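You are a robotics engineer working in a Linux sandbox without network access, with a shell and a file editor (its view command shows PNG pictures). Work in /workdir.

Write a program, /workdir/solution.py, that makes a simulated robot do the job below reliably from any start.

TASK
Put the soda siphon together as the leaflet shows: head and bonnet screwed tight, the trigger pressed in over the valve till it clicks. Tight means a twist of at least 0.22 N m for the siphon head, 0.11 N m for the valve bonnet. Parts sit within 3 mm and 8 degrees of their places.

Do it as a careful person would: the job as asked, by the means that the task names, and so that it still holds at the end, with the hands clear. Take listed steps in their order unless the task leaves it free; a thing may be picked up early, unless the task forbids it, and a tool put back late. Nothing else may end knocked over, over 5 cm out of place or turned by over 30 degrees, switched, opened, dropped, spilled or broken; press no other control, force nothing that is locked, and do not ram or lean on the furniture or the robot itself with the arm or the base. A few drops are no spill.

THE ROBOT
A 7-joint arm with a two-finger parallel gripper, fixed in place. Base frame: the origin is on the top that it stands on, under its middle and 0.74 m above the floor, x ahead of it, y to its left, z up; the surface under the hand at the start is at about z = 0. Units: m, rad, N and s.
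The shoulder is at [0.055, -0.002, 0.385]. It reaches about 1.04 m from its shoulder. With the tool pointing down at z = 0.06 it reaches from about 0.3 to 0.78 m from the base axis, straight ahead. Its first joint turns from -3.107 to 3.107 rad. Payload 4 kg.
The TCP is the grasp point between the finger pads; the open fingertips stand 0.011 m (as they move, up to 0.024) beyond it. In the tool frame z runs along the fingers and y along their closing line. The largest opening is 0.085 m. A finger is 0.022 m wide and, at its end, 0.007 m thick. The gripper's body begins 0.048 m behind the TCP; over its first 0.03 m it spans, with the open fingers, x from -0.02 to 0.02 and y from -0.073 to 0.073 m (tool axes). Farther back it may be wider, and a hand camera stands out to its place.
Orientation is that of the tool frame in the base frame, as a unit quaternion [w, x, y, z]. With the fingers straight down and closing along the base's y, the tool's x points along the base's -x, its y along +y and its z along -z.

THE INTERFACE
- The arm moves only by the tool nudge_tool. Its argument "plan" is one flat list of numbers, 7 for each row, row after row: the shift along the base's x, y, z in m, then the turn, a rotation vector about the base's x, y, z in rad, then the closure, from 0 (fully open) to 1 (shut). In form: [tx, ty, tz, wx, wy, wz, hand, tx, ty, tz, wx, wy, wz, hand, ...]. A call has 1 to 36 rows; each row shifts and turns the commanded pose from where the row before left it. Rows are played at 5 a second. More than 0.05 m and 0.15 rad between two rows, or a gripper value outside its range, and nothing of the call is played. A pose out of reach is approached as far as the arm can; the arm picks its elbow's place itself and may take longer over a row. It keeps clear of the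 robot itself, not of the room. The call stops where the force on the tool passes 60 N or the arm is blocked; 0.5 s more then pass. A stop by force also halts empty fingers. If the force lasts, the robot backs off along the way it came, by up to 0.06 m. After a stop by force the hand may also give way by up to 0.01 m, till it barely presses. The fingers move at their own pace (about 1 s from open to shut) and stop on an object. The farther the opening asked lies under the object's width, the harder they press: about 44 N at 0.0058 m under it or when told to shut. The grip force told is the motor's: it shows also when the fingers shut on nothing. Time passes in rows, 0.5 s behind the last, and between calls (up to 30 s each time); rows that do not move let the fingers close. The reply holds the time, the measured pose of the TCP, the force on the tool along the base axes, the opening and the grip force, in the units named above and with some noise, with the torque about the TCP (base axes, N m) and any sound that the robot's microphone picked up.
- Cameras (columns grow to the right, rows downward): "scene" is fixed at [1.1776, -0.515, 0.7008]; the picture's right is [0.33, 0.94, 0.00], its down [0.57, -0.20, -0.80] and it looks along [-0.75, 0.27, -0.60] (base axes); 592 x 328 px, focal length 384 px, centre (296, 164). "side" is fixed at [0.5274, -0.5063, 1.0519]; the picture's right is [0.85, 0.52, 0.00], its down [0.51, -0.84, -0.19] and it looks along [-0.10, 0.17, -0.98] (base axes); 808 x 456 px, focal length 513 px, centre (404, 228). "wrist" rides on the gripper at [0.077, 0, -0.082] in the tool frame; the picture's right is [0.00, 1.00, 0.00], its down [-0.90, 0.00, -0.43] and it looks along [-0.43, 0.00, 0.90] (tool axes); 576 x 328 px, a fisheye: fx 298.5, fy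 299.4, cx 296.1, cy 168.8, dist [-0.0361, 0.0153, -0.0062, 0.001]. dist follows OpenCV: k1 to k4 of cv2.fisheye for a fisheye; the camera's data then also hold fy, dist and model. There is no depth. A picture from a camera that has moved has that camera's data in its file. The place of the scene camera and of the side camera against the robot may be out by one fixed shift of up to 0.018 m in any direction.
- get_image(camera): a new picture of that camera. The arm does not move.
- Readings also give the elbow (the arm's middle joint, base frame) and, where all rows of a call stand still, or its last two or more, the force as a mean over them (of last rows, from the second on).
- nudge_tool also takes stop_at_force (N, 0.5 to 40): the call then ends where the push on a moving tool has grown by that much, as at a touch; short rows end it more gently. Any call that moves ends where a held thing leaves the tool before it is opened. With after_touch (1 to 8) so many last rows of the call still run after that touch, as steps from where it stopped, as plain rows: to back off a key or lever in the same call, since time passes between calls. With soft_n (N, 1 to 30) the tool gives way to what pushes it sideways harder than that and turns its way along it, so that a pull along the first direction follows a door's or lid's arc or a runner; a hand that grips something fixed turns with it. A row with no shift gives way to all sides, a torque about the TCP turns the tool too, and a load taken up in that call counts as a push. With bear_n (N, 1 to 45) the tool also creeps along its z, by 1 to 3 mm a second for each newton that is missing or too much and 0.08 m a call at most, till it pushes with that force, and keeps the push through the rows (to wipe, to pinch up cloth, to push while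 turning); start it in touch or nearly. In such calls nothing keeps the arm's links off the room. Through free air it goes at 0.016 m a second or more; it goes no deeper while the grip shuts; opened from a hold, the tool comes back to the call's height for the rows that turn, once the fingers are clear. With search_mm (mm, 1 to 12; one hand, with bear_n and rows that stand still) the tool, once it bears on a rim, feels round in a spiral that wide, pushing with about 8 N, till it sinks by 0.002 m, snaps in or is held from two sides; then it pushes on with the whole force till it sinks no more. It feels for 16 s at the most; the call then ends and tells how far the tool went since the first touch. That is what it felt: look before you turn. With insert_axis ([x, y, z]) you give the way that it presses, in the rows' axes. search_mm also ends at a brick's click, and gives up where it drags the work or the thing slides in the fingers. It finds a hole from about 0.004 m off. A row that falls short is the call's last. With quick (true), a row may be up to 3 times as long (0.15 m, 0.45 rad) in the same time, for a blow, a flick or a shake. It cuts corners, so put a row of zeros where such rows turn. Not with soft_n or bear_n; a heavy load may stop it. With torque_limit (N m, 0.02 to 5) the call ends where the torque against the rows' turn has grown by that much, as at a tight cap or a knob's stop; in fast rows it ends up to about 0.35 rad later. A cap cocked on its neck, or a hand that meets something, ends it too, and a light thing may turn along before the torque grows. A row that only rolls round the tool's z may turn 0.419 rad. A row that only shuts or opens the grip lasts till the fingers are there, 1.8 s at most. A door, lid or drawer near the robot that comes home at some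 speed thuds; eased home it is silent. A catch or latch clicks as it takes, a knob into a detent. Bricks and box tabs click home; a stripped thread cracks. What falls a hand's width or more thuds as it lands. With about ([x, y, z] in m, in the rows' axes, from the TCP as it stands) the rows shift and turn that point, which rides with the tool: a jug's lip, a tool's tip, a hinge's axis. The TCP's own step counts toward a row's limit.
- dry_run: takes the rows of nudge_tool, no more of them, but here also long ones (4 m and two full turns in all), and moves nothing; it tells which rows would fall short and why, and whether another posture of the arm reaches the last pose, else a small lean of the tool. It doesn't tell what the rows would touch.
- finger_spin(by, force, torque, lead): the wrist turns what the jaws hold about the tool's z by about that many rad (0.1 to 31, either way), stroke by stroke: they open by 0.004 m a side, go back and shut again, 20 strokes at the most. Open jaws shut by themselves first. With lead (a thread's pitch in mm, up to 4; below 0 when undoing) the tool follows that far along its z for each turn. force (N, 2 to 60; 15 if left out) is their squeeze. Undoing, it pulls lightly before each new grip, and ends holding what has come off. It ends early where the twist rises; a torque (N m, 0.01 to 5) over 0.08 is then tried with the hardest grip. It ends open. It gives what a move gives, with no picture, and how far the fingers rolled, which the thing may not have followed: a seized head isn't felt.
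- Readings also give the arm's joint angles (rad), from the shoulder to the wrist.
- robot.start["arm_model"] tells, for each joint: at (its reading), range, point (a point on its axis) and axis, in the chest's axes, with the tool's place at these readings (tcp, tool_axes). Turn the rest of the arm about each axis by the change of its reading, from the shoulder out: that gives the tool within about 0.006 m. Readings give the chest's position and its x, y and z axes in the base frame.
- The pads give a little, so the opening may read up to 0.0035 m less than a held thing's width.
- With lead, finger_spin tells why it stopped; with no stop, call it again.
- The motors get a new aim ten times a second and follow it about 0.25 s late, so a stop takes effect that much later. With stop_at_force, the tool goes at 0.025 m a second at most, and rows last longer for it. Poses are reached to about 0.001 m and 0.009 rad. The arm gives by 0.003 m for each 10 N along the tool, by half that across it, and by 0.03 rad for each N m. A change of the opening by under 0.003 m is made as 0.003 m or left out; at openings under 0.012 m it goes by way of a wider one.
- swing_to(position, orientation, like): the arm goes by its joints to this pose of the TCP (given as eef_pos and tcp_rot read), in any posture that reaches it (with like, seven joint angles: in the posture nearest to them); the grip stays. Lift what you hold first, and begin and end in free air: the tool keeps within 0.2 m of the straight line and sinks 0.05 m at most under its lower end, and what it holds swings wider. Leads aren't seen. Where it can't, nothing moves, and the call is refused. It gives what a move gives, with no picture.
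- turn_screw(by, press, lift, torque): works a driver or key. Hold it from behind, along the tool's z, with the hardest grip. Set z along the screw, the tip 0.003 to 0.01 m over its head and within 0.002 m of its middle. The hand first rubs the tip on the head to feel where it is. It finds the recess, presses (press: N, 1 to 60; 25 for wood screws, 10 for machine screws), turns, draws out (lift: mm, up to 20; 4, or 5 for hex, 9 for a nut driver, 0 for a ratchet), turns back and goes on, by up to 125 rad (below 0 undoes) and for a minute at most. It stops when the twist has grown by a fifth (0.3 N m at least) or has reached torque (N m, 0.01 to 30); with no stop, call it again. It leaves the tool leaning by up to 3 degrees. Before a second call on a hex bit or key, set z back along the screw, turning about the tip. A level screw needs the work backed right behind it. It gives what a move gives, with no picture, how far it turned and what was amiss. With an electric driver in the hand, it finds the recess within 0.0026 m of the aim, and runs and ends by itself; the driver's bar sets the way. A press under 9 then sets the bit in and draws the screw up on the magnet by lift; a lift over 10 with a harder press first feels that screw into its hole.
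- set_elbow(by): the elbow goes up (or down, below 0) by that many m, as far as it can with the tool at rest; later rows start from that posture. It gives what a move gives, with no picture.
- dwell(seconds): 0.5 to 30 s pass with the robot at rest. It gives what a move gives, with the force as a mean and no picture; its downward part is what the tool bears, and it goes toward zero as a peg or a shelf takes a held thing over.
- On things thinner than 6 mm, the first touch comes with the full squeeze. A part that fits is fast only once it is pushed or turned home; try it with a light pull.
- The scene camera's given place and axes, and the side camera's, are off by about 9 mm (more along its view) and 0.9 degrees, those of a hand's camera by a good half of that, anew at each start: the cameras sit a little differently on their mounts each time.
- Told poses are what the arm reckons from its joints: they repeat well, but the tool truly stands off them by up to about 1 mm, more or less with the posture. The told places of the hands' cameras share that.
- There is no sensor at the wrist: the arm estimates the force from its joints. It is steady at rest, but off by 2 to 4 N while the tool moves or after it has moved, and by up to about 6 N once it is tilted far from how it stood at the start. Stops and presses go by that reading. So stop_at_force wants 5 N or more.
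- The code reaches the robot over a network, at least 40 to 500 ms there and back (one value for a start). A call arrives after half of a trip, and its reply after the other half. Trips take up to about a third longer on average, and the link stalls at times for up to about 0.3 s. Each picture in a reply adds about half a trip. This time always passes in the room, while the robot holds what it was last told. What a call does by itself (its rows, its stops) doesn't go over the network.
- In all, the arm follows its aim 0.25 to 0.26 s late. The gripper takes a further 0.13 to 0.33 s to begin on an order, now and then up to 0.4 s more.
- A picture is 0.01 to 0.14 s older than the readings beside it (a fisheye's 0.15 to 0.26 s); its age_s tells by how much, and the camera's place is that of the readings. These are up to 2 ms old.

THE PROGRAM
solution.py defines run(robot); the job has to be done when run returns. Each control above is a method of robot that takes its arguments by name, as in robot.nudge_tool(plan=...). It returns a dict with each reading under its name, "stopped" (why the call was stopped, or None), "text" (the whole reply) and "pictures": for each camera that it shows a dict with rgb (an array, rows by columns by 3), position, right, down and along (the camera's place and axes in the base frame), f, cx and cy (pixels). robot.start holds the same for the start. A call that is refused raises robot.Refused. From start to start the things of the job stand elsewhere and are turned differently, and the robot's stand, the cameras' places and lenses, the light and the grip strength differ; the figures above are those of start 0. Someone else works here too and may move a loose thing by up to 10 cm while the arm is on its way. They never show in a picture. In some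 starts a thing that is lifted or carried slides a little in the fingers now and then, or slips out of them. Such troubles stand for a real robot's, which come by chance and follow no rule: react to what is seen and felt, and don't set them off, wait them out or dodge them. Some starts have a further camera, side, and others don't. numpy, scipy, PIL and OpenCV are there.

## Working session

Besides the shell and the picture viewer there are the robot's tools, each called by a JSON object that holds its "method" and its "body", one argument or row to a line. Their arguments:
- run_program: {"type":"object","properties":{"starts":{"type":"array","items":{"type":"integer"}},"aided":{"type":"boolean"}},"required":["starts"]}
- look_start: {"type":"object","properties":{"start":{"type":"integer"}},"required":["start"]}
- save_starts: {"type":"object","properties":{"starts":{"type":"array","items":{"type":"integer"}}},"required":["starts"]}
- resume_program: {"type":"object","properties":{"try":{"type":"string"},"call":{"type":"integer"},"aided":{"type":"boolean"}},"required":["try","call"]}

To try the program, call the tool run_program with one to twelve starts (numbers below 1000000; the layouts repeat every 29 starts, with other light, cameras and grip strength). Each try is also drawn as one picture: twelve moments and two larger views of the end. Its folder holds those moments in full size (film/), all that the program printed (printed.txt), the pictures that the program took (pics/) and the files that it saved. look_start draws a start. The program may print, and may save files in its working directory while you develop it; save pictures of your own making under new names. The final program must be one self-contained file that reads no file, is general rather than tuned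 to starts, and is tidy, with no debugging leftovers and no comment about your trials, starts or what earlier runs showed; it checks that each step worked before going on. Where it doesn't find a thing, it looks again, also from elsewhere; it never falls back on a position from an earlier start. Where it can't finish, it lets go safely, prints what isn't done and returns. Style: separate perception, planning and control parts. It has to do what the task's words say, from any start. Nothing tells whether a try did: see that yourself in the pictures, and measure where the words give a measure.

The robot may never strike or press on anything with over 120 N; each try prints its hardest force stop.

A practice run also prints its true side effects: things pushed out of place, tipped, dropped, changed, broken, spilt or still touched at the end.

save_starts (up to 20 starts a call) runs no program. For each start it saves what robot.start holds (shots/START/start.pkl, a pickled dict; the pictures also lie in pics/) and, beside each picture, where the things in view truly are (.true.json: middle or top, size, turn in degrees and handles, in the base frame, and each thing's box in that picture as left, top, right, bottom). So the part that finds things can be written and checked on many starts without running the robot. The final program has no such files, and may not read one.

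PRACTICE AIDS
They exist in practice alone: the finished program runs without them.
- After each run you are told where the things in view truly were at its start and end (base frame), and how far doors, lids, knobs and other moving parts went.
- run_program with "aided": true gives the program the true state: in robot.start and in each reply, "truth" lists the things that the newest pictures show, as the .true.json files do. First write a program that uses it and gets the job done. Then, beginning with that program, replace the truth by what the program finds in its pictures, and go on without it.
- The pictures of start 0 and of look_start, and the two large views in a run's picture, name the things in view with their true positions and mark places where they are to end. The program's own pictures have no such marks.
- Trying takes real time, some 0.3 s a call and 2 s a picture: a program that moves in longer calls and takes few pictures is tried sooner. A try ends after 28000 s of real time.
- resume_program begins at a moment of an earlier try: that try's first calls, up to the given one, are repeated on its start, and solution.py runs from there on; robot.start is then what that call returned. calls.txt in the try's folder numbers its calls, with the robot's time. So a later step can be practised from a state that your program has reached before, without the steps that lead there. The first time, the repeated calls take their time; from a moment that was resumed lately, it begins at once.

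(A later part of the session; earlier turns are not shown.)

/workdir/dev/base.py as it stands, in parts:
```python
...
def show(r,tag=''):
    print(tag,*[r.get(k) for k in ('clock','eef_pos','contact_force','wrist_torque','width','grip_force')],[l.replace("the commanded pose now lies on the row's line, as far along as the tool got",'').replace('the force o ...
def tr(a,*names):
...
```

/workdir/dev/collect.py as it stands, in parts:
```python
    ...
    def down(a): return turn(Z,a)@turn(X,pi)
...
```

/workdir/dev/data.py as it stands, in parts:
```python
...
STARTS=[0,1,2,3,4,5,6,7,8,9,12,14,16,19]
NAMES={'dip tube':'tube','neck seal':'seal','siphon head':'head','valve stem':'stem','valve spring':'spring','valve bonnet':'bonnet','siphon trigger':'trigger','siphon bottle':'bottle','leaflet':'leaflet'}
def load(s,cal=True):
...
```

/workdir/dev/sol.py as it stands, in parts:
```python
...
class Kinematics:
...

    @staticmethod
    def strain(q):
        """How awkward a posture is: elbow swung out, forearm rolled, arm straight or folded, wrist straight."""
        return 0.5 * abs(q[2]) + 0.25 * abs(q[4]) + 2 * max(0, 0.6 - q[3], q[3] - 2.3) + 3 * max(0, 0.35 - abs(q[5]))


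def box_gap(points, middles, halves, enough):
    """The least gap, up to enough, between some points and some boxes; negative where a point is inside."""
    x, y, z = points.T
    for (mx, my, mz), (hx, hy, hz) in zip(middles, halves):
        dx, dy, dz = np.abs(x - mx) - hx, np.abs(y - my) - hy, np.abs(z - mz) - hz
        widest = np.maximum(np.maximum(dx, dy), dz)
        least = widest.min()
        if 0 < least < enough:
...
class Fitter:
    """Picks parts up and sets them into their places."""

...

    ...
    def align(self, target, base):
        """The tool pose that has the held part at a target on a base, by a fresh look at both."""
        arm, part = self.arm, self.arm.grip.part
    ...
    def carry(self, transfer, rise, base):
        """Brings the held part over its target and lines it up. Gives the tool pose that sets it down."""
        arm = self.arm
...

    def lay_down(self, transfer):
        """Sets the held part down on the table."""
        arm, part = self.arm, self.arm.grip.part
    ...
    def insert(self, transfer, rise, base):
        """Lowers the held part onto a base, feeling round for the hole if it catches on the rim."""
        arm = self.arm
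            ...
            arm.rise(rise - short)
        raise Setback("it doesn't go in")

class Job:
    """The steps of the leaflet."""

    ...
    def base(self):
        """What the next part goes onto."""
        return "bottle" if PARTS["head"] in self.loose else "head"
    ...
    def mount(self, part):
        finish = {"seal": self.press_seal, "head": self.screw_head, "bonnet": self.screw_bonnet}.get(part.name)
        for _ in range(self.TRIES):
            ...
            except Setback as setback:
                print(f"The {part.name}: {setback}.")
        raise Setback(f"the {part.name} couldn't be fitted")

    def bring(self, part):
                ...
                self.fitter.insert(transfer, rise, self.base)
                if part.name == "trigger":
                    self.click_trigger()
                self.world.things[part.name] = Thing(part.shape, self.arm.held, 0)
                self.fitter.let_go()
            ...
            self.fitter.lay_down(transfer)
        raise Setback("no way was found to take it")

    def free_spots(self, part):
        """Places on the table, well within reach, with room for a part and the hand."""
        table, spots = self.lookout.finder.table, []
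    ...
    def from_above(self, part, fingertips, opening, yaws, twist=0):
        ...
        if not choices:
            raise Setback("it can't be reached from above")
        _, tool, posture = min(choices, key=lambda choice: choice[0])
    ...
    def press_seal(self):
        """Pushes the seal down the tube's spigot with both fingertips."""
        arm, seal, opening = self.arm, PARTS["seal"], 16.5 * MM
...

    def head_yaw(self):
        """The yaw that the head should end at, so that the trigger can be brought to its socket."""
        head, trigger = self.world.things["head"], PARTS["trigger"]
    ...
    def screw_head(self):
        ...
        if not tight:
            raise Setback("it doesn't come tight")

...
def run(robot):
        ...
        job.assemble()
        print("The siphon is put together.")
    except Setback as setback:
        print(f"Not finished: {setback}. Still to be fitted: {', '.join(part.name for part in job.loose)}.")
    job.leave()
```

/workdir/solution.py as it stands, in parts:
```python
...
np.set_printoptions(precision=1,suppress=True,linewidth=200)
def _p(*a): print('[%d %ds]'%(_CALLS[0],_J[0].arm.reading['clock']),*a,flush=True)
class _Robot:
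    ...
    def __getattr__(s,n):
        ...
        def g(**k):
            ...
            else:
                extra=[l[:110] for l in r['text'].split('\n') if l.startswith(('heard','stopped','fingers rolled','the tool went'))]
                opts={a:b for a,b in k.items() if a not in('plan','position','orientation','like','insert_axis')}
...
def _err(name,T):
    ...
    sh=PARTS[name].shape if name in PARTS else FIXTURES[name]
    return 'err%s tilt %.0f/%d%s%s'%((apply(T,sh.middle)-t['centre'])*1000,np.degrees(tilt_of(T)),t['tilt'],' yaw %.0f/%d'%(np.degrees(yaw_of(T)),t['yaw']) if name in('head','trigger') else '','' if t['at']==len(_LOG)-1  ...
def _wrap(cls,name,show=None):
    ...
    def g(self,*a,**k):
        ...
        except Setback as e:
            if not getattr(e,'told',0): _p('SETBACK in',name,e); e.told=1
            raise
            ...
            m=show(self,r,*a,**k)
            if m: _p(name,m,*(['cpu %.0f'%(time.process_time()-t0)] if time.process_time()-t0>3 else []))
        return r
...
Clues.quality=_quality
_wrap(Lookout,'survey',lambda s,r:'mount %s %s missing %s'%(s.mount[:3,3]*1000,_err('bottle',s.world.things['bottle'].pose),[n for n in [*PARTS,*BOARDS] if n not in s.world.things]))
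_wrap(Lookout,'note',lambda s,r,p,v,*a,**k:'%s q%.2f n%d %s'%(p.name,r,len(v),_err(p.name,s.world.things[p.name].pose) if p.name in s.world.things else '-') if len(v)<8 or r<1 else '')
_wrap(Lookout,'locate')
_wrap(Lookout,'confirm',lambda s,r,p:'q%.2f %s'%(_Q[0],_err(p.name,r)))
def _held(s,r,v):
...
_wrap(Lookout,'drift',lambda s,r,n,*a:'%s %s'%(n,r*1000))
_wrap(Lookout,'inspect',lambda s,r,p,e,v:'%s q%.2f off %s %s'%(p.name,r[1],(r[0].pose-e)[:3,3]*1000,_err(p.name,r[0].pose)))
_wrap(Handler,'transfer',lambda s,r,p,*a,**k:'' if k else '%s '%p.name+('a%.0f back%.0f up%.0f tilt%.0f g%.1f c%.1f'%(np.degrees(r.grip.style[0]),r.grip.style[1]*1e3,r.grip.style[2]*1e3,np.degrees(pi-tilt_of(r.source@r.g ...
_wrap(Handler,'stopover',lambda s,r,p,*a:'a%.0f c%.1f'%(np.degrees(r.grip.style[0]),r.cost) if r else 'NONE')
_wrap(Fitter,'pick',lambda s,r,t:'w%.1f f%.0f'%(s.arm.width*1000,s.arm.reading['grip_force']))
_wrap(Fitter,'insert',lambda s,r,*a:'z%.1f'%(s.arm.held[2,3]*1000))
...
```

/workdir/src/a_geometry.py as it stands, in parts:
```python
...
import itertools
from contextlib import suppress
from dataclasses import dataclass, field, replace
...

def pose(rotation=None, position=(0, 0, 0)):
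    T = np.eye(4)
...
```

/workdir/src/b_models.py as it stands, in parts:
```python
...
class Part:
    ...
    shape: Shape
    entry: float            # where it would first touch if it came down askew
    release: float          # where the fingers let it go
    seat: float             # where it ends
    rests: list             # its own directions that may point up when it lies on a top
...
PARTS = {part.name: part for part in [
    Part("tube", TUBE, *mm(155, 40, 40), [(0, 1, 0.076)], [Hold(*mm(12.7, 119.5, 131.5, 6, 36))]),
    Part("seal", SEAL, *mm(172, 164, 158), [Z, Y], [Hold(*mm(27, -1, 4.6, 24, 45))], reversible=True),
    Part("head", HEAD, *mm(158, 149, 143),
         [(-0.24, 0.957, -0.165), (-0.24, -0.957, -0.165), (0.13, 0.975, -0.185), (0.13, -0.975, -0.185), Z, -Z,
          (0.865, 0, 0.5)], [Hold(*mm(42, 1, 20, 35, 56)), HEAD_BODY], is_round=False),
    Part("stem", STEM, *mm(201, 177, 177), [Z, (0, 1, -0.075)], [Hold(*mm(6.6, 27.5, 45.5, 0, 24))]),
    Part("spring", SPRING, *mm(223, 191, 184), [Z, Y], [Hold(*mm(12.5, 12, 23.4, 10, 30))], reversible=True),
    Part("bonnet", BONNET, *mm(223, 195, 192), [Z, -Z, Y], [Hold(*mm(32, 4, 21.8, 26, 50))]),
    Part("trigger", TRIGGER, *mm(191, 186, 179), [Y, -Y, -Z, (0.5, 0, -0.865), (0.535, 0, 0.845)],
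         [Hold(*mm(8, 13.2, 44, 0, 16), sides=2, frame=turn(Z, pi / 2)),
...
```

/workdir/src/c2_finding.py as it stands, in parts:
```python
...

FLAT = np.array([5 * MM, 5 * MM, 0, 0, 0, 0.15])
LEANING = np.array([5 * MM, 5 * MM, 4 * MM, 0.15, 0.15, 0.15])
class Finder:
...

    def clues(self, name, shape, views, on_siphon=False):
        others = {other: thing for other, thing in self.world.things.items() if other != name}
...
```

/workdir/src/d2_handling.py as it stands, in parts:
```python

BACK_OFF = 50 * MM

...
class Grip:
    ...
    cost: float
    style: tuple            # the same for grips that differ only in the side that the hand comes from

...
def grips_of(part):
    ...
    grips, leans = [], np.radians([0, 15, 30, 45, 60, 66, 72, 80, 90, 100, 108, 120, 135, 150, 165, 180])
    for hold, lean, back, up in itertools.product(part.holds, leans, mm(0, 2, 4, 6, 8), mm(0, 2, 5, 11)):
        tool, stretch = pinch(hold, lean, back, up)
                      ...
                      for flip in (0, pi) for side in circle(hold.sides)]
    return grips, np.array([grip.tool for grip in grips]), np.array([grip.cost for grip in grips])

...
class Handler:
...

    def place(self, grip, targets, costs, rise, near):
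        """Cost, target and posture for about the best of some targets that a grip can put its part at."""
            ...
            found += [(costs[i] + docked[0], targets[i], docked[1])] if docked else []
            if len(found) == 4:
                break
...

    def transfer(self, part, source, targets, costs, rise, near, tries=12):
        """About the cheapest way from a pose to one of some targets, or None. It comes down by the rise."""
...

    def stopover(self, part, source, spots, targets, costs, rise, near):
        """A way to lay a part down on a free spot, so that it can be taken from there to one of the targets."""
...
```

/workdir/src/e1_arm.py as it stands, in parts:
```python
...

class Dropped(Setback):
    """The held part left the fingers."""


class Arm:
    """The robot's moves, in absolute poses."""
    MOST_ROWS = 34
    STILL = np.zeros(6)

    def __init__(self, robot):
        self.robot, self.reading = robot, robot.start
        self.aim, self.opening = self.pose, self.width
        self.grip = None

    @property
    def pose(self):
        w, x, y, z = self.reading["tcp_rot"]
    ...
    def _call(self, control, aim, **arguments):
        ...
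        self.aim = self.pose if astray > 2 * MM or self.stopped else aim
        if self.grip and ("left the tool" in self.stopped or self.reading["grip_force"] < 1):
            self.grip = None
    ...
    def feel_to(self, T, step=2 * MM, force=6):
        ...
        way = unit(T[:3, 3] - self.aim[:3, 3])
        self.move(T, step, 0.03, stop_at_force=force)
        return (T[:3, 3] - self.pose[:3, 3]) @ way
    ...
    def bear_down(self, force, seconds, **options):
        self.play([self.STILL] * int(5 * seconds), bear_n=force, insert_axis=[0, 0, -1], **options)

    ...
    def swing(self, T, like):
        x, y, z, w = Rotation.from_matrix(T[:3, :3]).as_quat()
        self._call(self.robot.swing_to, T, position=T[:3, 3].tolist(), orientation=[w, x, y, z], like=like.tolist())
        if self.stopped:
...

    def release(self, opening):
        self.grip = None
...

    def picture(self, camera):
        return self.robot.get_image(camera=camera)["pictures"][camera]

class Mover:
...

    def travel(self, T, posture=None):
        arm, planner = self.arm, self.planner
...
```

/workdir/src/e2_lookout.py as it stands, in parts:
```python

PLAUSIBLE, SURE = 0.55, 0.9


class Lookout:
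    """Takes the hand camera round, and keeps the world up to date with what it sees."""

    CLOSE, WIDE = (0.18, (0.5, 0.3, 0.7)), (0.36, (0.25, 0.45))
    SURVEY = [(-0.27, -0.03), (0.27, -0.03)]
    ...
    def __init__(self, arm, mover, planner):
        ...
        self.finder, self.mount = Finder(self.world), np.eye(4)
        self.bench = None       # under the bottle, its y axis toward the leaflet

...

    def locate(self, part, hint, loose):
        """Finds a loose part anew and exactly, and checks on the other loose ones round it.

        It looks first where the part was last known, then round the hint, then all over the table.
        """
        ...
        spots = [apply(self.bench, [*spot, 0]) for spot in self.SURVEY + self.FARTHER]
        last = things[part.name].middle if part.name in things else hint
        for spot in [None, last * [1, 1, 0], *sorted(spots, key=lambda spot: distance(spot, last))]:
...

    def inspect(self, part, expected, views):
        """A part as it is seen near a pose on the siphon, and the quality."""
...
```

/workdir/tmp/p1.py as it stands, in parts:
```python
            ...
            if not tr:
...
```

View /workdir/tmp/m1.png

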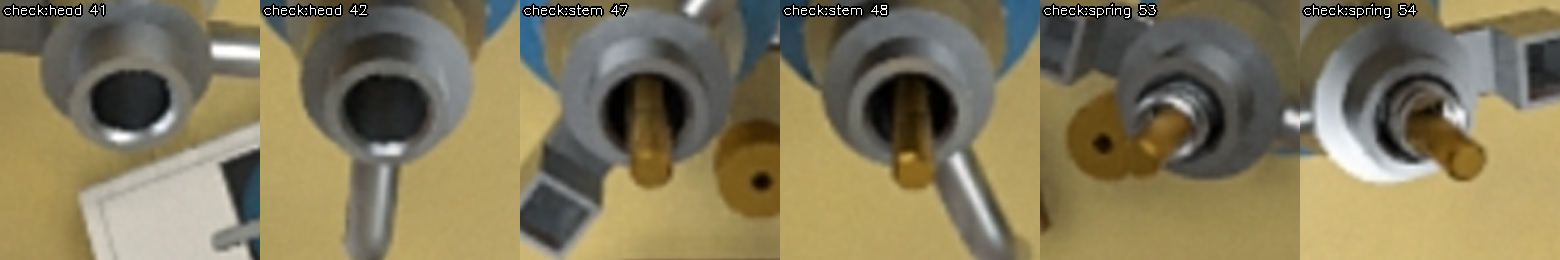

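```bash
cd /workdir && git add -A src dev/*.py build.sh >/dev/null 2>&1; git commit -qm "first pipeline" ; python - <<'E'
import re
def sub(path, old, new, count=1):
    s=open(path).read()
    assert old in s, (path, old[:60])
    open(path,'w').write(s.replace(old,new,count))
def cut(path, start, end, new):
    s=open(path).read(); i=s.index(start); j=s.index(end,i) if end else len(s)
    open(path,'w').write(s[:i]+new+s[j:])

sub('src/a_geometry.py','from contextlib import suppress','from contextlib import contextmanager, suppress')

# ---- handling
p='src/d2_handling.py'
sub(p,'    style: tuple            # the same for grips that differ only in the side that the hand comes from',
      '    style: tuple            # the same for grips that differ only by a turn of a round hold about its axis')
cut(p,'    for hold, lean, back, up in itertools.product','    return grips, np.array','''    for hold, lean, back, up in itertools.product(part.holds, leans, mm(-8, -4, 0, 2, 4, 6, 8), mm(0, 2, 5, 11)):
        tool, stretch = pinch(hold, lean, back, up)
        share = stretch / min(hold.high - hold.low, 18 * MM)
        if share > 0.35 and not (back and abs(cos(lean)) > 0.9) and -back < hold.width / 3:
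            cost = hold.cost + 2 * max(0, 1 - share) + 40 * back + 20 * up
            grips += [Grip(part, hold, hold.frame @ turn(Z, side) @ tool @ turn(Z, flip), cost,
                           (lean, back, up, flip, hold, side if hold.sides == 2 else 0))
                      for flip in (0, pi) for side in circle(hold.sides)]
''')
cut(p,'    def stopover(',None,'''    def stopover(self, part, source, spots, targets, rise, near):
        """A way to lay a part down on a free spot: the first step of the cheapest chain to one of the targets."""
        grips, tools, grip_costs = grips_of(part)
        rolls = np.array([turn(Z, angle) for angle in circle(24 if part.is_round else 1)])
        lays = np.array([shift(spot) @ turn(Z, yaw) @ part.shape.resting(up) for spot in spots for up in part.rests
                         for yaw in circle(1 if part.is_round and abs(up[2]) == 1 else 8)])
        handling = np.array([self.rough_costs(lay @ tools, LAY_RISE) for lay in lays]) + grip_costs + 1
        members = {}
        for i in np.flatnonzero(np.isfinite(handling).any(axis=0)):
            if grips[i].is_free and grips[i].cost < 1.5:
                members.setdefault(grips[i].style if part.is_round else grips[i], []).append(i)
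        handling = np.array([handling[:, group].min(axis=1) for group in members.values()]).T
        placings = {}
        for grip in (grips[group[0]] for group in members.values()):
            if grip.style not in placings:
                placings[grip.style] = (self.place(grip, np.array(targets), 0, rise, near, 1) or [np.inf])[0]
        onward = np.array([placings[grips[group[0]].style] for group in members.values()])
        for _ in range(3):
            remaining = (handling + onward).min(axis=1)
            onward = np.minimum(onward, (handling + remaining[:, None]).min(axis=0))
        return self.transfer(part, source, (lays[:, None] @ rolls).reshape(-1, 4, 4), np.repeat(remaining, len(rolls)),
                             LAY_RISE, near)
''')
sub(p,'BACK_OFF = 50 * MM','BACK_OFF, LAY_RISE = 50 * MM, 30 * MM')
sub(p,'    def place(self, grip, targets, costs, rise, near):','    def place(self, grip, targets, costs, rise, near, among=4):')
sub(p,'if len(found) == 4:','if len(found) == among:')

# ---- finding
open('src/c2_finding.py','a').write('''
    def on_siphon(self, part, place, views):
        """A part at its place on the siphon, or resting over it. None if it isn't there."""
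        clues = self.clues(part.name, part.shape, views, on_siphon=True)
        spread = np.array([1.5 * MM, 1.5 * MM, 3 * MM, 0.06, 0.06, 0 if part.is_round else 0.12])
        quality, best = -1, None
        for yaws in ([0], circle(16)[1:] if part.name == "head" else []):
            for yaw, height in itertools.product(yaws, sorted({part.seat, part.release, part.entry})):
                thing = clues.refine(shift(0, 0, height - place[2, 3]) @ place @ turn(Z, yaw), spread)
                quality, best = max((quality, best), (clues.quality(thing), thing), key=lambda pair: pair[0])
            if quality > SURE:
                break
        return best if quality > PLAUSIBLE else None

    def in_valve(self, part, place, views):
        """The stem or the spring in the head, or None. Both are told by where the stem's brass rod shows."""
        def shows_brass(radius, low, high):
            shares = []
            for view in views:
                toward = unit((view.eye - place[:3, 3]) * [1, 1, 0])
                line = place[:3, 3] * [1, 1, 0] + radius * toward + np.linspace(low * Z, high * Z, 6)
                lines = line + np.multiply.outer(mm(-1, 0, 1), np.cross(Z, toward))[:, None]
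                shares.append(view.sample(view.evidence("brass"), view.project(lines)).mean(axis=1).max())
            return np.mean(shares) > 0.3

        mouth = PARTS["stem"].entry
        foot, tip = shows_brass(*mm(5.2), mouth + 1.5 * MM, mouth + 5 * MM), shows_brass(*mm(3.2, 211, 220))
        heights = {("stem", True, True): part.seat, ("spring", False, True): part.seat, ("spring", False, False): mouth}
        height = heights.get((part.name, foot, tip))
        return height and Thing(part.shape, shift(0, 0, height - place[2, 3]) @ place)
''')
sub('src/c2_finding.py','FLAT = np.array','PLAUSIBLE, SURE = 0.55, 0.9\nFLAT = np.array')

# ---- lookout
p='src/e2_lookout.py'
sub(p,'PLAUSIBLE, SURE = 0.55, 0.9\n\n\n','')
sub(p,'CLOSE, WIDE = (0.18, (0.5, 0.3, 0.7)), (0.36, (0.25, 0.45))','ASLANT, CLOSE, WIDE = (0.16, (0.7, 0.5, 0.9)), (0.18, (0.5, 0.3, 0.7)), (0.36, (0.25, 0.45))')
cut(p,'    def inspect(',None,'''    def inspect(self, part, place):
        """Looks whether a part is on the siphon. Puts it in the world as it is seen there, or takes it out."""
        things, views = self.world.things, []
        find = self.finder.in_valve if part.name in ("stem", "spring") else self.finder.on_siphon
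        top = apply(place, part.shape.vertices[:, 2].max() * Z)
        for _ in range(2):
            views = self.look_at(top, *self.ASLANT, 2, list(things), views)
            if not views:
                raise Setback("the siphon can't be looked at")
            if part.name == "trigger":
                self.refit_head(views)
            thing = find(part, place, views)
            if thing:
                things[part.name] = replace(thing, slack=0)
                return thing
        things.pop(part.name, None)
        return None

    def refit_head(self, views):
        """Follows the head, which turns a little with the bottle in its holder."""
        things = self.world.things
        screens = [thing for name, thing in things.items() if name != "head"]
        spread = np.array([0.5 * MM, 0.5 * MM, 0, 0, 0, 0.1])
        guesses = [Thing(HEAD, things["head"].pose @ turn(Z, yaw), 0) for yaw in np.radians([0, -7, -14, -21, 7])]
        fits = [fit(guess, views, spread, (4, 3, 2, 1.5, 1, 1), screens, guess.pose) for guess in guesses]
        things["head"] = max(fits, key=lambda head: edge_match(head, views, screens))
''')
sub(p,'''            if part.name == "trigger":
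                self.refit_head(views)
''','''            if part.name == "bonnet":
                self.refit_head(views)
''')
E
cat > src/e3_job.py <<'E'


class Fitter:
    """Picks parts up and sets them into their places."""

    def __init__(self, arm, mover, lookout):
        self.arm, self.mover, self.lookout, self.world = arm, mover, lookout, lookout.world

    def pick(self, transfer):
        arm, grip, part = self.arm, transfer.grip, transfer.grip.part
        planned = self.world.things[part.name].pose
        arm.set_opening(grip.hold.opening)
        self.mover.travel(transfer.source @ grip.tool @ shift(0, 0, -BACK_OFF), transfer.pick_posture)
        source = self.lookout.confirm(part) @ inverse(planned) @ transfer.source
        arm.take(source @ grip.tool, grip.hold, BACK_OFF - 10 * MM)
        arm.grip = replace(grip, tool=centred(inverse(source) @ arm.pose, grip.hold))
        del self.world.things[part.name]
        arm.rise(transfer.lift)

    def align(self, target, base):
        """The tool pose that has the held part at a target on a base, by a fresh look at both."""
        arm, part = self.arm, self.arm.grip.part
        view = self.lookout.view()
        held = self.lookout.held(view)
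        arm.grip = replace(arm.grip, tool=inverse(held.pose) @ arm.pose)
        if part.name != "trigger":
            target = pose(turned(held.pose, rotvec_onto(held.pose[:3, 2], target[:3, 2]))[:3, :3], target[:3, 3])
        return shift(self.lookout.drift(base, [view], [held]) if base else 0 * Z) @ target @ arm.grip.tool

    def carry(self, transfer, rise, base):
        """Brings the held part over its target and lines it up. Gives the tool pose that sets it down."""
        arm = self.arm
        self.mover.travel(shift(0, 0, rise) @ transfer.target @ arm.grip.tool, transfer.place_posture)
        for _ in range(3):
            tool = self.align(transfer.target, base)
            above = shift(0, 0, rise) @ tool
            correction = distance(above[:3, 3], arm.pose[:3, 3])
            arm.move(above, step=3 * MM, turn_step=0.04)
            if correction < 2 * MM:
                break
        return tool

    def let_go(self, slack):
        arm, grip = self.arm, self.arm.grip
        self.world.things[grip.part.name] = Thing(grip.part.shape, arm.held, slack)
        arm.withdraw(grip.hold.loose)

    def lay_down(self, transfer):
        """Sets the held part down on the table."""
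        self.arm.feel_to(shift(0, 0, -0.5 * MM) @ self.carry(transfer, LAY_RISE, None))
        self.let_go(3 * MM)

    def insert(self, transfer, rise, base):
        """Lowers the held part onto a base, feeling round for the hole if it catches on the rim."""
        arm = self.arm
        for _ in range(3):
            tool = self.carry(transfer, rise, base)
            short = arm.feel_to(shift(0, 0, -1 * MM) @ tool)
            if short > 4.5 * MM:
                arm.bear_down(8, 2, search_mm=3)
                short = arm.pose[2, 3] - tool[2, 3]
            if short < 4.5 * MM and (arm.grip.part.name != "trigger" or self.click_home()):
                return self.let_go(0)
            arm.rise(tool[2, 3] + rise - arm.pose[2, 3])
        raise Setback("it doesn't go in")

    def click_home(self):
        """Presses the held trigger into its socket. Tells whether it went in."""
        arm, trigger = self.arm, PARTS["trigger"]
        for force in (10, 25, 40):
            arm.bear_down(force, 3)
            if arm.heard("snap", "click"):
                return True
            if arm.held[2, 3] < trigger.seat - 3 * MM - force * arm.GIVE:
                return False
        return True


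class Fastener:
    """Presses and screws home the parts that have been set on the siphon, working from straight above."""

    WRIST_LIMIT = 2.75
    HEAD_PITCH = 2 * MM
    HEAD_LEAD = radians(35)     # how far a head turns past the yaw that it was started at

    def __init__(self, arm, mover, lookout, handler):
        self.arm, self.mover, self.lookout, self.handler = arm, mover, lookout, handler
        self.planner, self.world = handler.planner, lookout.world

    def come_over(self, point, opening, yaws, twist=0):
        """Brings the hand over a point, with room for a twist of the wrist. Gives the tool pose at the point."""
        arm, choices = self.arm, []
        for yaw in yaws:
            tool = shift(point) @ pointing_down(yaw)
            found = self.planner.posture([tool @ shift(0, 0, -BACK_OFF), tool], arm.joints)
            if found:
                choices.append((found[0] + 2 * max(0, abs(found[1][6] - twist) - self.WRIST_LIMIT), tool, found[1]))
        if not choices:
            raise Setback("it can't be reached from above")
        _, tool, posture = min(choices, key=lambda choice: choice[0])
        arm.set_opening(opening)
        self.mover.travel(tool @ shift(0, 0, -BACK_OFF), posture)
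        return tool

    def press_seal(self):
        """Pushes the seal down the tube's spigot with both fingertips."""
        arm, opening, bottle = self.arm, 16.5 * MM, self.world.things["bottle"]
        height = PARTS["seal"].seat + 2 * SEAL.half[2] + fingertip(opening)
        tool = self.come_over([*bottle.middle[:2], height], opening, circle(8))
        tool = shift(self.lookout.drift("bottle", [self.lookout.view()])) @ tool
        arm.move(shift(0, 0, 20 * MM) @ tool)
        if arm.feel_to(shift(0, 0, -2 * MM) @ tool, force=10) > 3.5 * MM:
            arm.bear_down(20, 2)
        arm.back_off()

    def press_trigger(self):
        """Pushes on the trigger, over its peg, with the shut fingertips until it clicks."""
        arm, trigger = self.arm, self.world.things["trigger"]
        top = apply(trigger.pose, TRIGGER.vertices[:, 2].max() * Z)
        tool = self.come_over(top + fingertip(0) * Z, 0, yaw_of(trigger.pose) + circle(4))
        arm.move(shift(0, 0, 12 * MM) @ tool)
        arm.feel_to(shift(0, 0, -3 * MM) @ tool)
        for force in (25, 45):
            arm.bear_down(force, 3)
            if arm.heard("snap", "click"):
                break
        arm.back_off()

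    def head_yaw(self):
        """The yaw that the head should end at, so that the trigger can be brought to its socket."""
        head, trigger = self.world.things["head"], PARTS["trigger"]
        side_up = np.sign(self.world.things["trigger"].pose[2, 1]) if "trigger" in self.world.things else 0
        yaws = circle(24)
        sockets = [shift(*head.pose[:2, 3], trigger.release) @ turn(Z, yaw) @ shift(TRIGGER_SOCKET) for yaw in yaws]
        costs = self.handler.sideways_costs(trigger, sockets, self.arm.joints)
        total = 0
        for side, cost in ((1, costs), (-1, np.roll(costs, 12))):
            total = total + (1 if side == side_up else 0.3) * (cost + 0.5 * (np.roll(cost, 1) + np.roll(cost, -1)))
        return yaws[total.argmin()]

    def head_grip(self):
        """Where the TCP is while the fingers have the head by its body."""
        return self.world.things["head"].pose[:3, 3] + (HEAD_BODY.low + fingertip(HEAD_BODY.width)) * Z

    def turn_head(self, angle, step, **options):
        """Turns the gripped head clockwise, stroke by stroke. Tells whether the twist stopped it."""
        arm, head, way = self.arm, self.world.things["head"], np.sign(angle)
        while way * angle > 0.05:
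            room = self.WRIST_LIMIT + way * arm.joints[6]
            if room < min(abs(angle), 0.8):
                yaw = yaw_of(arm.pose) + pi
                arm.set_opening(HEAD_BODY.opening)
                arm.rise(26 * MM)
                arm.roll(-way * pi, 0.35)
                arm.take(shift(self.head_grip()) @ pointing_down(yaw), HEAD_BODY, 22 * MM)
                continue
            before = arm.joints[6]
            arm.roll(way * min(room, abs(angle)), step, **options)
            done = before - arm.joints[6]
            height = np.clip(head.pose[2, 3] - self.HEAD_PITCH * done / (2 * pi), PARTS["head"].seat, head.pose[2, 3])
            head.pose = shift(*head.pose[:2, 3], height) @ turn(Z, yaw_of(head.pose) - done)
            if "torque" in arm.stopped:
                return True
            if arm.stopped or way * done < 0.02:
                raise Setback(f"it doesn't turn ({arm.stopped})")
            angle -= done
        return False

    def screw_head(self):
        """Turns the head back to where its thread should start, then down until it is tight."""
        arm, head = self.arm, self.world.things["head"]
        back = (self.head_yaw() + self.HEAD_LEAD - yaw_of(head.pose)) % (2 * pi)
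        tool = self.come_over(self.head_grip(), HEAD_BODY.opening, yaw_of(head.pose) + circle(2), -min(back, pi))
        arm.take(tool, HEAD_BODY, 22 * MM)
        with arm.withdrawing(HEAD_BODY.opening):
            self.turn_head(-back, 0.2)
            for _ in range(4):
                if not self.turn_head(10 * pi, 0.13, bear_n=6, torque_limit=0.45):
                    break
                if self.turn_head(0.8, 0.03, torque_limit=0.6):
                    return
            raise Setback("it doesn't come tight")

    def screw_bonnet(self):
        """Starts the bonnet with a push, then spins it until the twist has stopped two calls running."""
        arm, bonnet = self.arm, self.world.things["bonnet"]
        hold = PARTS["bonnet"].holds[0]
        point = bonnet.pose[:3, 3] + (hold.low + 2 * MM + fingertip(hold.width)) * Z
        arm.take(self.come_over(point, hold.opening, circle(8), pi), hold, 22 * MM)
        with arm.withdrawing(hold.opening):
            arm.roll(min(pi, self.WRIST_LIMIT + arm.joints[6]), 0.13, bear_n=6, torque_limit=0.45)
            stops = 0
            for _ in range(6):
                arm.spin(by=8, force=15, torque=0.18, lead=1)
                stops = stops + 1 if "torque" in arm.stopped else 0
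                if stops == 2:
                    return
            raise Setback("it doesn't come tight")


class Job:
    """The steps of the leaflet."""

    TRIES = 10
    HEADROOM = 10 * MM

    def __init__(self, robot):
        self.arm, self.world = Arm(robot), World()
        self.planner = Planner(Kinematics(robot.start), self.world)
        self.mover, self.handler = Mover(self.arm, self.planner), Handler(self.planner)
        self.lookout = Lookout(self.arm, self.mover, self.planner)
        self.fitter = Fitter(self.arm, self.mover, self.lookout)
        self.fastener = Fastener(self.arm, self.mover, self.lookout, self.handler)
        self.loose = list(PARTS.values())

    @property
    def base(self):
        """What the next part goes onto."""
        return "bottle" if PARTS["head"] in self.loose else "head"

    def place_of(self, part, height):
        T = self.world.things[self.base].pose
        upright = shift(*T[:2, 3], height) @ turn(Z, yaw_of(T))
        return upright @ shift(TRIGGER_SOCKET) if part.name == "trigger" else upright

    def assemble(self):
        self.mover.rise_clear()
        self.lookout.survey()
        for part in PARTS.values():
            self.mount(part)
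            self.loose.remove(part)

    def mount(self, part):
        """Fits a part. Each round begins with where the part is seen to be, and takes it on from there."""
        fasten = {"seal": self.fastener.press_seal, "head": self.fastener.screw_head,
                  "bonnet": self.fastener.screw_bonnet, "trigger": self.fastener.press_trigger}.get(part.name)
        at_siphon, fastened = False, False
        for _ in range(self.TRIES):
            try:
                if self.arm.grip:
                    self.put_aside()
                    at_siphon = False
                state = self.state_of(part) if at_siphon else "loose"
                if state == "home" and (fastened or part.name not in ("head", "bonnet")):
                    return
                at_siphon, fastened = True, False
                if fasten and state in ("home", "set on"):
                    fasten()
                    fastened = True
                else:
                    self.bring(part, seen=state != "loose")
            except Setback as setback:
                print(f"The {part.name}: {setback}.")
                at_siphon = at_siphon and self.may_be_on_siphon(part, setback)
        raise Setback(f"the {part.name} couldn't be fitted")

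    def may_be_on_siphon(self, part, setback):
        """Whether a part was last known near the siphon's top."""
        thing = self.world.things.get(part.name)
        last = setback.place if isinstance(setback, Dropped) else thing.middle if thing else self.arm.pose[:3, 3]
        return last[2] > 0.12 and distance(last[:2], self.place_of(part, 0)[:2, 3]) < 0.08

    def state_of(self, part):
        """Whether a part is home on the siphon, only set on it, askew on it or loose."""
        seat, known = self.place_of(part, part.seat), self.world.things.get(part.name)
        if known and part.name == "head":
            seat = pose(turn(Z, yaw_of(known.pose))[:3, :3], seat[:3, 3])
        thing = self.lookout.inspect(part, seat)
        if thing is None:
            return "loose"
        offset, tilt = thing.pose[:3, 3] - seat[:3, 3], tilt_of(thing.pose)
        if hypot(*offset[:2]) > 3.5 * MM or tilt > part.most_tilt or thing.pose[2, 3] > part.highest:
            return "askew"
        if part.name != "trigger":
            upright = thing.pose[:3, 3] if part.name == "head" else seat[:3, 3] + offset[2] * Z
            self.world.things[part.name] = Thing(part.shape, shift(upright) @ turn(Z, yaw_of(thing.pose)), 0)
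        return "home" if offset[2] < 2 * MM and tilt < radians(7) else "set on"

    def bring(self, part, seen):
        """Takes a part to its place on the siphon, by way of the table if no one grip does for both ends."""
        place = self.place_of(part, part.release)
        targets = [place @ turn(Z, yaw) for yaw in circle(1 if part.name == "trigger" else 24)]
        rise = part.entry - part.release + self.HEADROOM
        for _ in range(4):
            thing = self.world.things[part.name] if seen else self.lookout.locate(part, self.loose)
            transfer = self.handler.transfer(part, thing.pose, targets, 0, rise, self.arm.joints)
            if transfer:
                self.fitter.pick(transfer)
                return self.fitter.insert(transfer, rise, self.base)
            transfer = self.handler.stopover(part, thing.pose, self.free_spots(part), targets, rise, self.arm.joints)
            if not transfer:
                break
            self.fitter.pick(transfer)
            self.fitter.lay_down(transfer)
            seen = False
        raise Setback("no way was found to take it")

    def free_spots(self, part):
        """Places on the table, well within reach, with room for a part and the hand."""
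        table, spots = self.lookout.finder.table, []
        for radius, azimuth in itertools.product((0.42, 0.48, 0.54, 0.6, 0.66), np.arange(-1.6, 1.6, 0.08)):
            spot = radius * heading(azimuth)
            room = self.world.box_clearance(shift(spot), np.zeros((1, 3)), np.array([[0, 0, 0.2]]), (part.name,), 0.15)
            if room > 0.07 and table.depth(spot) > 0.08:
                spots.append((abs(radius - 0.53) - room + 0.1 * distance(spot, self.lookout.bench[:3, 3]), spot))
        if not spots:
            raise Setback("there is no room on the table")
        return spaced([spot for _, spot in sorted(spots, key=lambda pair: pair[0])], 0.1)[:3]

    def put_aside(self):
        """Lays the held part down on a free spot."""
        arm = self.arm
        transfer = self.handler.laying(arm.grip, self.free_spots(arm.grip.part), arm.joints)
        if not transfer:
            raise Setback("no way was found to lay it down")
        self.fitter.lay_down(transfer)

    def leave(self):
        """Lays down whatever is held, and takes the hand clear."""
        if self.arm.grip:
            with suppress(Setback):
                self.put_aside()
        if self.arm.grip:
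            with suppress(Setback), self.arm.withdrawing(self.arm.grip.hold.opening):
                self.arm.feel_to(shift(0, 0, -self.arm.grip.part.shape.lowest(self.arm.held)) @ self.arm.aim, 8 * MM)
        with suppress(Setback):
            self.mover.rise_clear()


def run(robot):
    job = Job(robot)
    try:
        job.assemble()
        print("The siphon is put together.")
    except Setback as setback:
        print(f"Not finished: {setback}. Still to be fitted: {', '.join(part.name for part in job.loose)}.")
    job.leave()
E
python - <<'E'
def sub(path, old, new, count=1):
    s=open(path).read()
    assert old in s, (path, old[:60])
    open(path,'w').write(s.replace(old,new,count))
def cut(path, start, end, new):
    s=open(path).read(); i=s.index(start); j=s.index(end,i) if end else len(s)
    open(path,'w').write(s[:i]+new+s[j:])
p='/workdir/src/e1_arm.py'
sub(p,'''    """The held part left the fingers."""
''','''    """The held part left the fingers, about at this place."""

    def __init__(self, place):
        super().__init__("it slipped out of the fingers")
        self.place = place
''')
sub(p,'''            self.grip = None
            raise Dropped("it slipped out of the fingers")''','''            place, self.grip = apply(self.held, self.grip.part.shape.middle), None
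            raise Dropped(place)''')
sub(p,'''    STILL = np.zeros(6)
''','''    STILL = np.zeros(6)
    GIVE = 0.3 * MM             # for each newton
''')
cut(p,'    def release(self','    def picture','''    def take(self, tool, hold, approach):
        """Feels its way to a tool pose over the last stretch, and closes the fingers on a hold there."""
        try:
            self.move(tool @ shift(0, 0, -approach))
            if self.feel_to(tool, step=4 * MM) > 2.5 * MM:
                raise Setback("the fingers met something on their way to it")
            self.set_opening(hold.squeeze)
            if not -3.5 * MM < self.width - hold.width < 2 * MM or self.reading["grip_force"] < 2:
                raise Setback(f"the fingers closed to {self.width / MM:.1f} mm on it")
        except Setback:
            self.withdraw(hold.opening)
            raise

    def withdraw(self, opening):
        """Lets go and backs off."""
        self.grip = None
        self.set_opening(opening)
        self.back_off()

    @contextmanager
    def withdrawing(self, opening):
        """However the work within ends, the hand then lets go and backs off."""
        try:
            yield
        finally:
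            if self.opening < opening or not self.has_backed_off:
                self.withdraw(opening)

''')
sub(p,'''            if self.opening < opening or not self.has_backed_off:
                self.withdraw(opening)''','''            self.withdraw(opening)''')
sub(p,'''    def travel(self, T, posture=None):''','''    def rise_clear(self):
        """Takes the hand straight up, to above everything on the table."""
        self.arm.rise(max(0, 0.38 - self.arm.pose[2, 3]))

    def travel(self, T, posture=None):''')
p='/workdir/src/e2_lookout.py'
sub(p,'def locate(self, part, hint, loose):','def locate(self, part, loose):')
sub(p,'then round the hint, then all over the table.','then under the hand, then all over the table.')
sub(p,'if part.name in things else hint','if part.name in things else self.last_seen')
sub(p,'        self.bench = None ','        self.last_seen = None\n        self.bench = None ')
sub(p,'        self.last_seen = None\n','')
sub(p,'self.last_seen','self.arm.last_drop')
sub(p,'then under the hand, then all','then where it was last dropped, then all')
p='/workdir/src/e1_arm.py'
cut(p,'class Dropped','class Arm','''class Dropped(Setback):
    """The held part left the fingers."""


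''')
sub(p,'''            place, self.grip = apply(self.held, self.grip.part.shape.middle), None
            raise Dropped(place)''','''            self.last_drop, self.grip = apply(self.held, self.grip.part.shape.middle), None
            raise Dropped("it slipped out of the fingers")''')
sub(p,'        self.grip = None\n\n    @property\n    def pose','        self.grip, self.last_drop = None, self.pose[:3, 3]\n\n    @property\n    def pose')
p='/workdir/src/e3_job.py'
cut(p,'    def may_be_on_siphon','    def state_of','''    def may_be_on_siphon(self, part):
        """Whether a part was last known near the siphon's top."""
        thing = self.world.things.get(part.name)
        last = thing.middle if thing else self.arm.last_drop
        return last[2] > 0.1 and distance(last[:2], self.place_of(part, 0)[:2, 3]) < 0.08

''')
sub(p,'self.may_be_on_siphon(part, setback)','self.may_be_on_siphon(part)')
sub(p,'tilt > part.most_tilt or thing.pose[2, 3] > part.highest:','tilt > radians(20) or thing.pose[2, 3] > part.highest:')
p='/workdir/src/b_models.py'
sub(p,'''    entry: float            # where it would first touch if it came down askew
''','''    entry: float            # where it would first touch if it came down askew
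    highest: float          # from where it can be pressed or screwed home
''')
for a,b in [('155, 40, 40','155, 43, 40, 40'),('172, 164, 158','172, 175, 164, 158'),('158, 149, 143','158, 152.5, 149, 143'),('201, 177, 177','201, 180, 177, 177'),('223, 191, 184','223, 187, 191, 184'),('223, 195, 192','223, 199, 195, 192'),('191, 186, 179','191, 189, 186, 179')]: sub(p,a,b)
p='/workdir/src/d2_handling.py'
sub(p,'''    def stopover(self''','''    @staticmethod
    def lays(part, spots):
        """The poses in which a part may rest on some spots; a row for each, with its turns if the part is round."""
        rolls = np.array([turn(Z, angle) for angle in circle(24 if part.is_round else 1)])
        return np.array([shift(spot) @ turn(Z, yaw) @ part.shape.resting(up) @ rolls for spot in spots
                         for up in part.rests for yaw in circle(1 if part.is_round and abs(up[2]) == 1 else 8)])

    def laying(self, grip, spots, near):
        """A way to lay down a part that is already held, or None."""
        placed = self.place(grip, self.lays(grip.part, spots).reshape(-1, 4, 4), 0, LAY_RISE, near)
        return placed and Transfer(grip, None, placed[1], 0, None, placed[2], placed[0])

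    def stopover(self''')
cut(p,'''        rolls = np.array([turn(Z, angle) for angle in circle(24 if part.is_round else 1)])
        lays =''','        members = {}','''        lays = self.lays(part, spots)
        handling = np.array([self.rough_costs(lay @ tools, LAY_RISE) for lay in lays[:, 0]]) + grip_costs + 1
''')
cut(p,'        return self.transfer(part, source, (lays[:, None]',None,'''        return self.transfer(part, source, lays.reshape(-1, 4, 4), np.repeat(remaining, lays.shape[1]), LAY_RISE, near)
''')
E
cat > /workdir/dev/trace.py <<'E'


# ---- development tracing (not part of the final program) ----
import pickle, time, traceback
_N={'dip tube':'tube','neck seal':'seal','siphon head':'head','valve stem':'stem','valve spring':'spring','valve bonnet':'bonnet','siphon trigger':'trigger','siphon bottle':'bottle','leaflet':'leaflet'}
_LOG=[]; _TRUTH={}; _J=[None]; _TAG=['']; _CALLS=[0]; _OUT=[]; _FULL=[]
np.set_printoptions(precision=1,suppress=True,linewidth=200)
def _p(*a): _OUT.append(' '.join(map(str,('[%d %ds]'%(_CALLS[0],_J[0].arm.reading['clock']),*a))))
class _Robot:
    def __init__(s,r): s._r=r; s.start=r.start; s.Refused=r.Refused
    def __getattr__(s,n):
        f=getattr(s._r,n)
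        def g(**k):
            r=f(**k); _CALLS[0]+=1
            if n=='get_image':
                T={_N.get(t['name'],t['name']):t for t in r.get('truth') or []}
                _TRUTH.update({m:dict(t,at=len(_LOG)) for m,t in T.items()}); j=_J[0]
                _LOG.append(dict(pic=r['pictures'][k['camera']],cam=k['camera'],tool=j.arm.pose,q=j.arm.joints,width=j.arm.width,T=T,tag=_TAG[0],call=_CALLS[0],mount=j.lookout.mount,wall=j.world.wall,bench=j.lookout.bench,outline=j.lookout.finder.table.outline,
                    things={m:(t.pose.copy(),t.slack) for m,t in j.world.things.items()},grip=j.arm.grip and (j.arm.grip.part.name,j.arm.grip.tool)))
            else:
                extra=[l[:110] for l in r['text'].split('\n') if l.startswith(('heard','stopped','fingers rolled','the tool went'))]
                opts={a:b for a,b in k.items() if a not in('plan','position','orientation','like','insert_axis')}
                _FULL.append(dict(call=_CALLS[0],n=n,k=k,tag=_TAG[0],r={a:b for a,b in r.items() if a not in('pictures','truth')}))
                if extra or (opts and 'stop_at_force' not in opts):
                    _J[0].arm.reading=r; _p('   ',_TAG[0],n[:5],','.join('%s=%s'%(a[:6],b) for a,b in opts.items()),np.array(r['eef_pos'])*1000,'F',r['contact_force'],'tz',r['wrist_torque'][2],'w%.1f'%(r['width']*1000),[e.split(';')[0].replace('the force on the tool changed by as much as was asked','force').replace('the torque grew by the amount asked','torque') for e in extra])
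            return r
        return g
def _err(name,T):
    t=_TRUTH.get(name)
    if not t: return ''
    sh=PARTS[name].shape if name in PARTS else FIXTURES[name]
    return 'err%s tilt %.0f/%d%s%s'%((apply(T,sh.middle)-t['centre'])*1000,np.degrees(tilt_of(T)),t['tilt'],' yaw %.0f/%d'%(np.degrees(yaw_of(T)),t['yaw']) if name in('head','trigger') else '','' if t['at']==len(_LOG)-1 else ' (old)')
def _wrap(cls,name,show=None):
    f=getattr(cls,name)
    def g(self,*a,**k):
        old=_TAG[0]; _TAG[0]=name+(':'+a[0].name if a and isinstance(a[0],Part) else ''); t0=time.process_time()
        try: r=f(self,*a,**k)
        except Setback as e:
            if not getattr(e,'told',0): _p('SETBACK in',name,e); e.told=1
            raise
        finally: _TAG[0]=old
        if show:
            m=show(self,r,*a,**k)
            if m: _p(name,m,*(['cpu %.0f'%(time.process_time()-t0)] if time.process_time()-t0>5 else []))
        return r
    setattr(cls,name,g)
_Q=[]
def _quality(self,thing,f=Clues.quality):
    _Q.append(f(self,thing)); return _Q[-1]
Clues.quality=_quality
_wrap(Lookout,'survey',lambda s,r:'mount %s %s missing %s'%(s.mount[:3,3]*1000,_err('bottle',s.world.things['bottle'].pose),[n for n in [*PARTS,*BOARDS] if n not in s.world.things]))
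_wrap(Lookout,'note',lambda s,r,p,v,*a,**k:'%s q%.2f n%d %s'%(p.name,r,len(v),_err(p.name,s.world.things[p.name].pose) if p.name in s.world.things else '-') if len(v)<8 or r<1 else '')
_wrap(Lookout,'locate')
_wrap(Lookout,'confirm',lambda s,r,p:'q%.2f %s'%(_Q[-1],_err(p.name,r)))
def _held(s,r,v):
    a=s.arm; d=inverse(a.pose)@r.pose@a.grip.tool; c=(r.middle-apply(a.held,r.shape.middle))@a.pose[:3,:3]
    return '%s moved %s rot %s e%.2f %s'%(a.grip.part.name,c*1000,np.degrees(rotvec_between(np.eye(4),d)),edge_match(r,[v]),_err(a.grip.part.name,r.pose))
_wrap(Lookout,'held',_held)
_wrap(Lookout,'drift',lambda s,r,n,*a:'%s %s'%(n,r*1000))
_wrap(Lookout,'inspect')
_wrap(Lookout,'refit_head',lambda s,r,v:_err('head',s.world.things['head'].pose))
def _sip(s,r,p,e,v):
    q=s.clues(p.name,p.shape,v,True).quality(r) if r else max(_Q[-3:])
    return '%s q%.2f '%(p.name,q)+('off %s %s'%((r.pose-e)[:3,3]*1000,_err(p.name,r.pose)) if r else 'NONE')
_wrap(Finder,'on_siphon',_sip)
_wrap(Job,'state_of',lambda s,r,p:'%s %s'%(p.name,r))
_wrap(Handler,'transfer',lambda s,r,p,*a,**k:'%s '%p.name+('a%.0f back%.0f up%.0f tilt%.0f g%.1f c%.1f'%(np.degrees(r.grip.style[0]),r.grip.style[1]*1e3,r.grip.style[2]*1e3,np.degrees(pi-tilt_of(r.source@r.grip.tool)),r.grip.cost,r.cost) if r else 'NONE'))
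_wrap(Handler,'stopover',lambda s,r,p,*a:'up %s'%r.target[2,:3] if r else 'NONE')
_wrap(Fitter,'pick',lambda s,r,t:'w%.1f f%.0f'%(s.arm.width*1000,s.arm.reading['grip_force']))
_wrap(Fitter,'let_go',lambda s,r,*a:'')
_wrap(Fitter,'insert',lambda s,r,t,*a:'z%.1f'%(s.world.things[t.grip.part.name].pose[2,3]*1000))
_wrap(Fastener,'head_yaw',lambda s,r:'%.0f'%np.degrees(wrap(r)))
for _n in ('press_seal','screw_head','screw_bonnet','press_trigger'): _wrap(Fastener,_n)
for _n in ('bring','put_aside'): _wrap(Job,_n)
_wrap(Fitter,'click_home'); _wrap(Fitter,'lay_down')
_init=Job.__init__
def _newinit(self,robot): _J[0]=self; _init(self,robot)
Job.__init__=_newinit
_run=run
def run(robot):
    try: _run(_Robot(robot))
    except Exception: print(traceback.format_exc()[-1200:])
    finally:
        pickle.dump(_LOG,open('log.pkl','wb')); pickle.dump((_FULL,{a:b for a,b in robot.start.items() if a!='pictures'}),open('calls.pkl','wb')); open('trace.txt','w').write('\n'.join(_OUT)+'\n')
E
cd /workdir && ./build.sh dev/trace.py && export OMP_NUM_THREADS=1 && sed -i 's/for x in (-.13,.13)\],targets,0,rise,q)/for x in (-.13,.13)],targets,rise,q)/; s/ t{np.degrees(pi/ b{tr.grip.style[1]*1e3:.0f} t{np.degrees(pi/' tmp/p1.py && timeout 550 tmp/par.sh tmp/p1.py
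```

```text
0 tube a30 b-4 t30 g-0.1 c0.8 1s | seal a0 b0 t0 g0.0 c1.3 0s | head a60 b2 t41 g0.1 c3.4 1s | stem a0 b0 t0 g0.0 c2.2 0s | spri a0 b0 t0 g0.0 c0.5 1s | bonn a30 b-4 t30 g-0.1 c1.2 0s | trig a66 b6 t24 g0.6 c3.8 1s
1 tube a30 b-4 t30 g-0.1 c0.8 0s | seal a0 b0 t0 g0.0 c1.4 0s | head* a90 b-8 t9 g-0.3 c4.5 13s | stem* a100 b4 t5 g0.2 c5.5 3s | spri a30 b-4 t30 g-0.1 c0.9 1s | bonn a30 b-4 t30 g-0.1 c1.1 0s | trig* a90 b2 t21 g0.1 c4.9 4s
2 tube a30 b-4 t30 g-0.1 c0.9 0s | seal a30 b-4 t30 g-0.1 c0.9 0s | head a60 b2 t41 g0.1 c3.2 1s | stem a0 b0 t0 g0.0 c0.9 1s | spri a0 b0 t0 g0.0 c0.6 1s | bonn a30 b-4 t30 g-0.1 c1.1 0s | trig* a90 b2 t0 g0.1 c3.8 2s
3 tube a30 b-4 t30 g-0.1 c0.9 0s | seal a0 b0 t0 g0.0 c1.3 0s | head* a100 b-8 t1 g-0.2 c4.0 3s | stem a0 b0 t0 g0.0 c1.2 0s | spri a0 b0 t0 g0.0 c1.5 1s | bonn a0 b0 t0 g0.0 c1.6 0s | trig a66 b6 t24 g0.6 c4.2 1s
4 tube a30 b-4 t30 g-0.1 c1.0 1s | seal a30 b-4 t30 g-0.1 c0.9 1s | head* a100 b-8 t1 g-0.2 c4.5 5s | stem a0 b0 t0 g0.0 c0.5 0s | spri a30 b-4 t30 g-0.1 c1.2 1s | bonn a0 b0 t0 g0.0 c0.6 0s | trig* a72 b4 t18 g1.3 c5.5 1s
5 tube a30 b-4 t30 g-0.1 c0.8 1s | seal a30 b-4 t30 g-0.1 c0.7 1s | head a60 b2 t41 g0.1 c3.4 1s | stem a0 b0 t0 g0.0 c0.4 1s | spri a30 b-4 t30 g-0.1 c1.1 1s | bonn a0 b0 t0 g0.0 c0.5 1s | trig a66 b6 t24 g0.6 c3.3 0s
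6 tube a30 b-4 t30 g-0.1 c0.9 0s | seal a0 b0 t0 g0.0 c1.2 0s | head a60 b2 t41 g0.1 c2.4 1s | stem a0 b0 t0 g0.0 c0.8 0s | spri a0 b0 t0 g0.0 c0.5 1s | bonn a0 b0 t0 g0.0 c0.9 1s | trig a60 b6 t30 g0.5 c3.0 1s
7 tube a30 b-4 t30 g-0.1 c1.0 1s | seal a30 b-4 t30 g-0.1 c0.9 0s | head* a100 b2 t28 g0.1 c5.1 8s | stem a0 b0 t0 g0.0 c2.2 0s | spri a0 b0 t0 g0.0 c0.4 1s | bonn a0 b0 t0 g0.0 c0.4 1s | trig a66 b6 t24 g0.7 c3.6 2s
8 tube a0 b0 t0 g0.0 c0.7 0s | seal a0 b0 t0 g0.0 c1.0 0s | head* a100 b-8 t1 g-0.2 c4.3 7s | stem a0 b0 t0 g0.0 c0.4 0s | spri a30 b-4 t30 g-0.1 c1.0 1s | bonn a0 b0 t0 g0.0 c0.4 1s | trig* a90 b2 t0 g0.1 c3.9 3s
9 tube a30 b-4 t30 g-0.1 c0.8 0s | seal a30 b-4 t30 g-0.1 c0.8 1s | head* a100 b-8 t1 g-0.2 c2.8 7s | stem a0 b0 t0 g0.0 c1.7 1s | spri a30 b-4 t30 g-0.1 c1.0 1s | bonn a0 b0 t0 g0.0 c0.8 1s | trig* a90 b2 t0 g0.1 c4.4 3s
12 tube a30 b-4 t30 g-0.1 c0.8 0s | seal a30 b-4 t30 g-0.1 c1.1 0s | head* a100 b-8 t1 g-0.2 c4.3 4s | stem a0 b0 t0 g0.0 c1.2 0s | spri a0 b0 t0 g0.0 c1.4 1s | bonn a0 b0 t0 g0.0 c1.0 0s | trig* a100 b2 t10 g0.2 c4.4 3s
14 tube a0 b0 t0 g0.0 c0.6 0s | seal a0 b0 t0 g0.0 c0.9 0s | head* a100 b-8 t1 g-0.2 c4.3 6s | stem a0 b0 t0 g0.0 c0.4 0s | spri a0 b0 t0 g0.0 c0.6 0s | bonn a0 b0 t0 g0.0 c0.5 0s | trig a60 b8 t26 g1.2 c3.9 0s
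16 tube a30 b-4 t30 g-0.1 c0.8 0s | seal a30 b-4 t30 g-0.1 c0.9 0s | head a80 b2 t25 g0.1 c3.3 1s | stem a0 b0 t0 g0.0 c0.4 0s | spri a0 b0 t0 g0.0 c0.7 0s | bonn a0 b0 t0 g0.0 c0.5 0s | trig a135 b4 t47 g1.2 c4.9 1s
19 tube a30 b-4 t30 g-0.1 c0.9 0s | seal a30 b-4 t30 g-0.1 c0.8 0s | head* a60 b2 t41 g0.1 c3.6 6s | stem a0 b0 t0 g0.0 c1.2 1s | spri a0 b0 t0 g0.0 c0.8 1s | bonn a0 b0 t0 g0.0 c0.7 0s | trig* a108 b4 t18 g0.4 c4.9 2sbash: git: command not found
```

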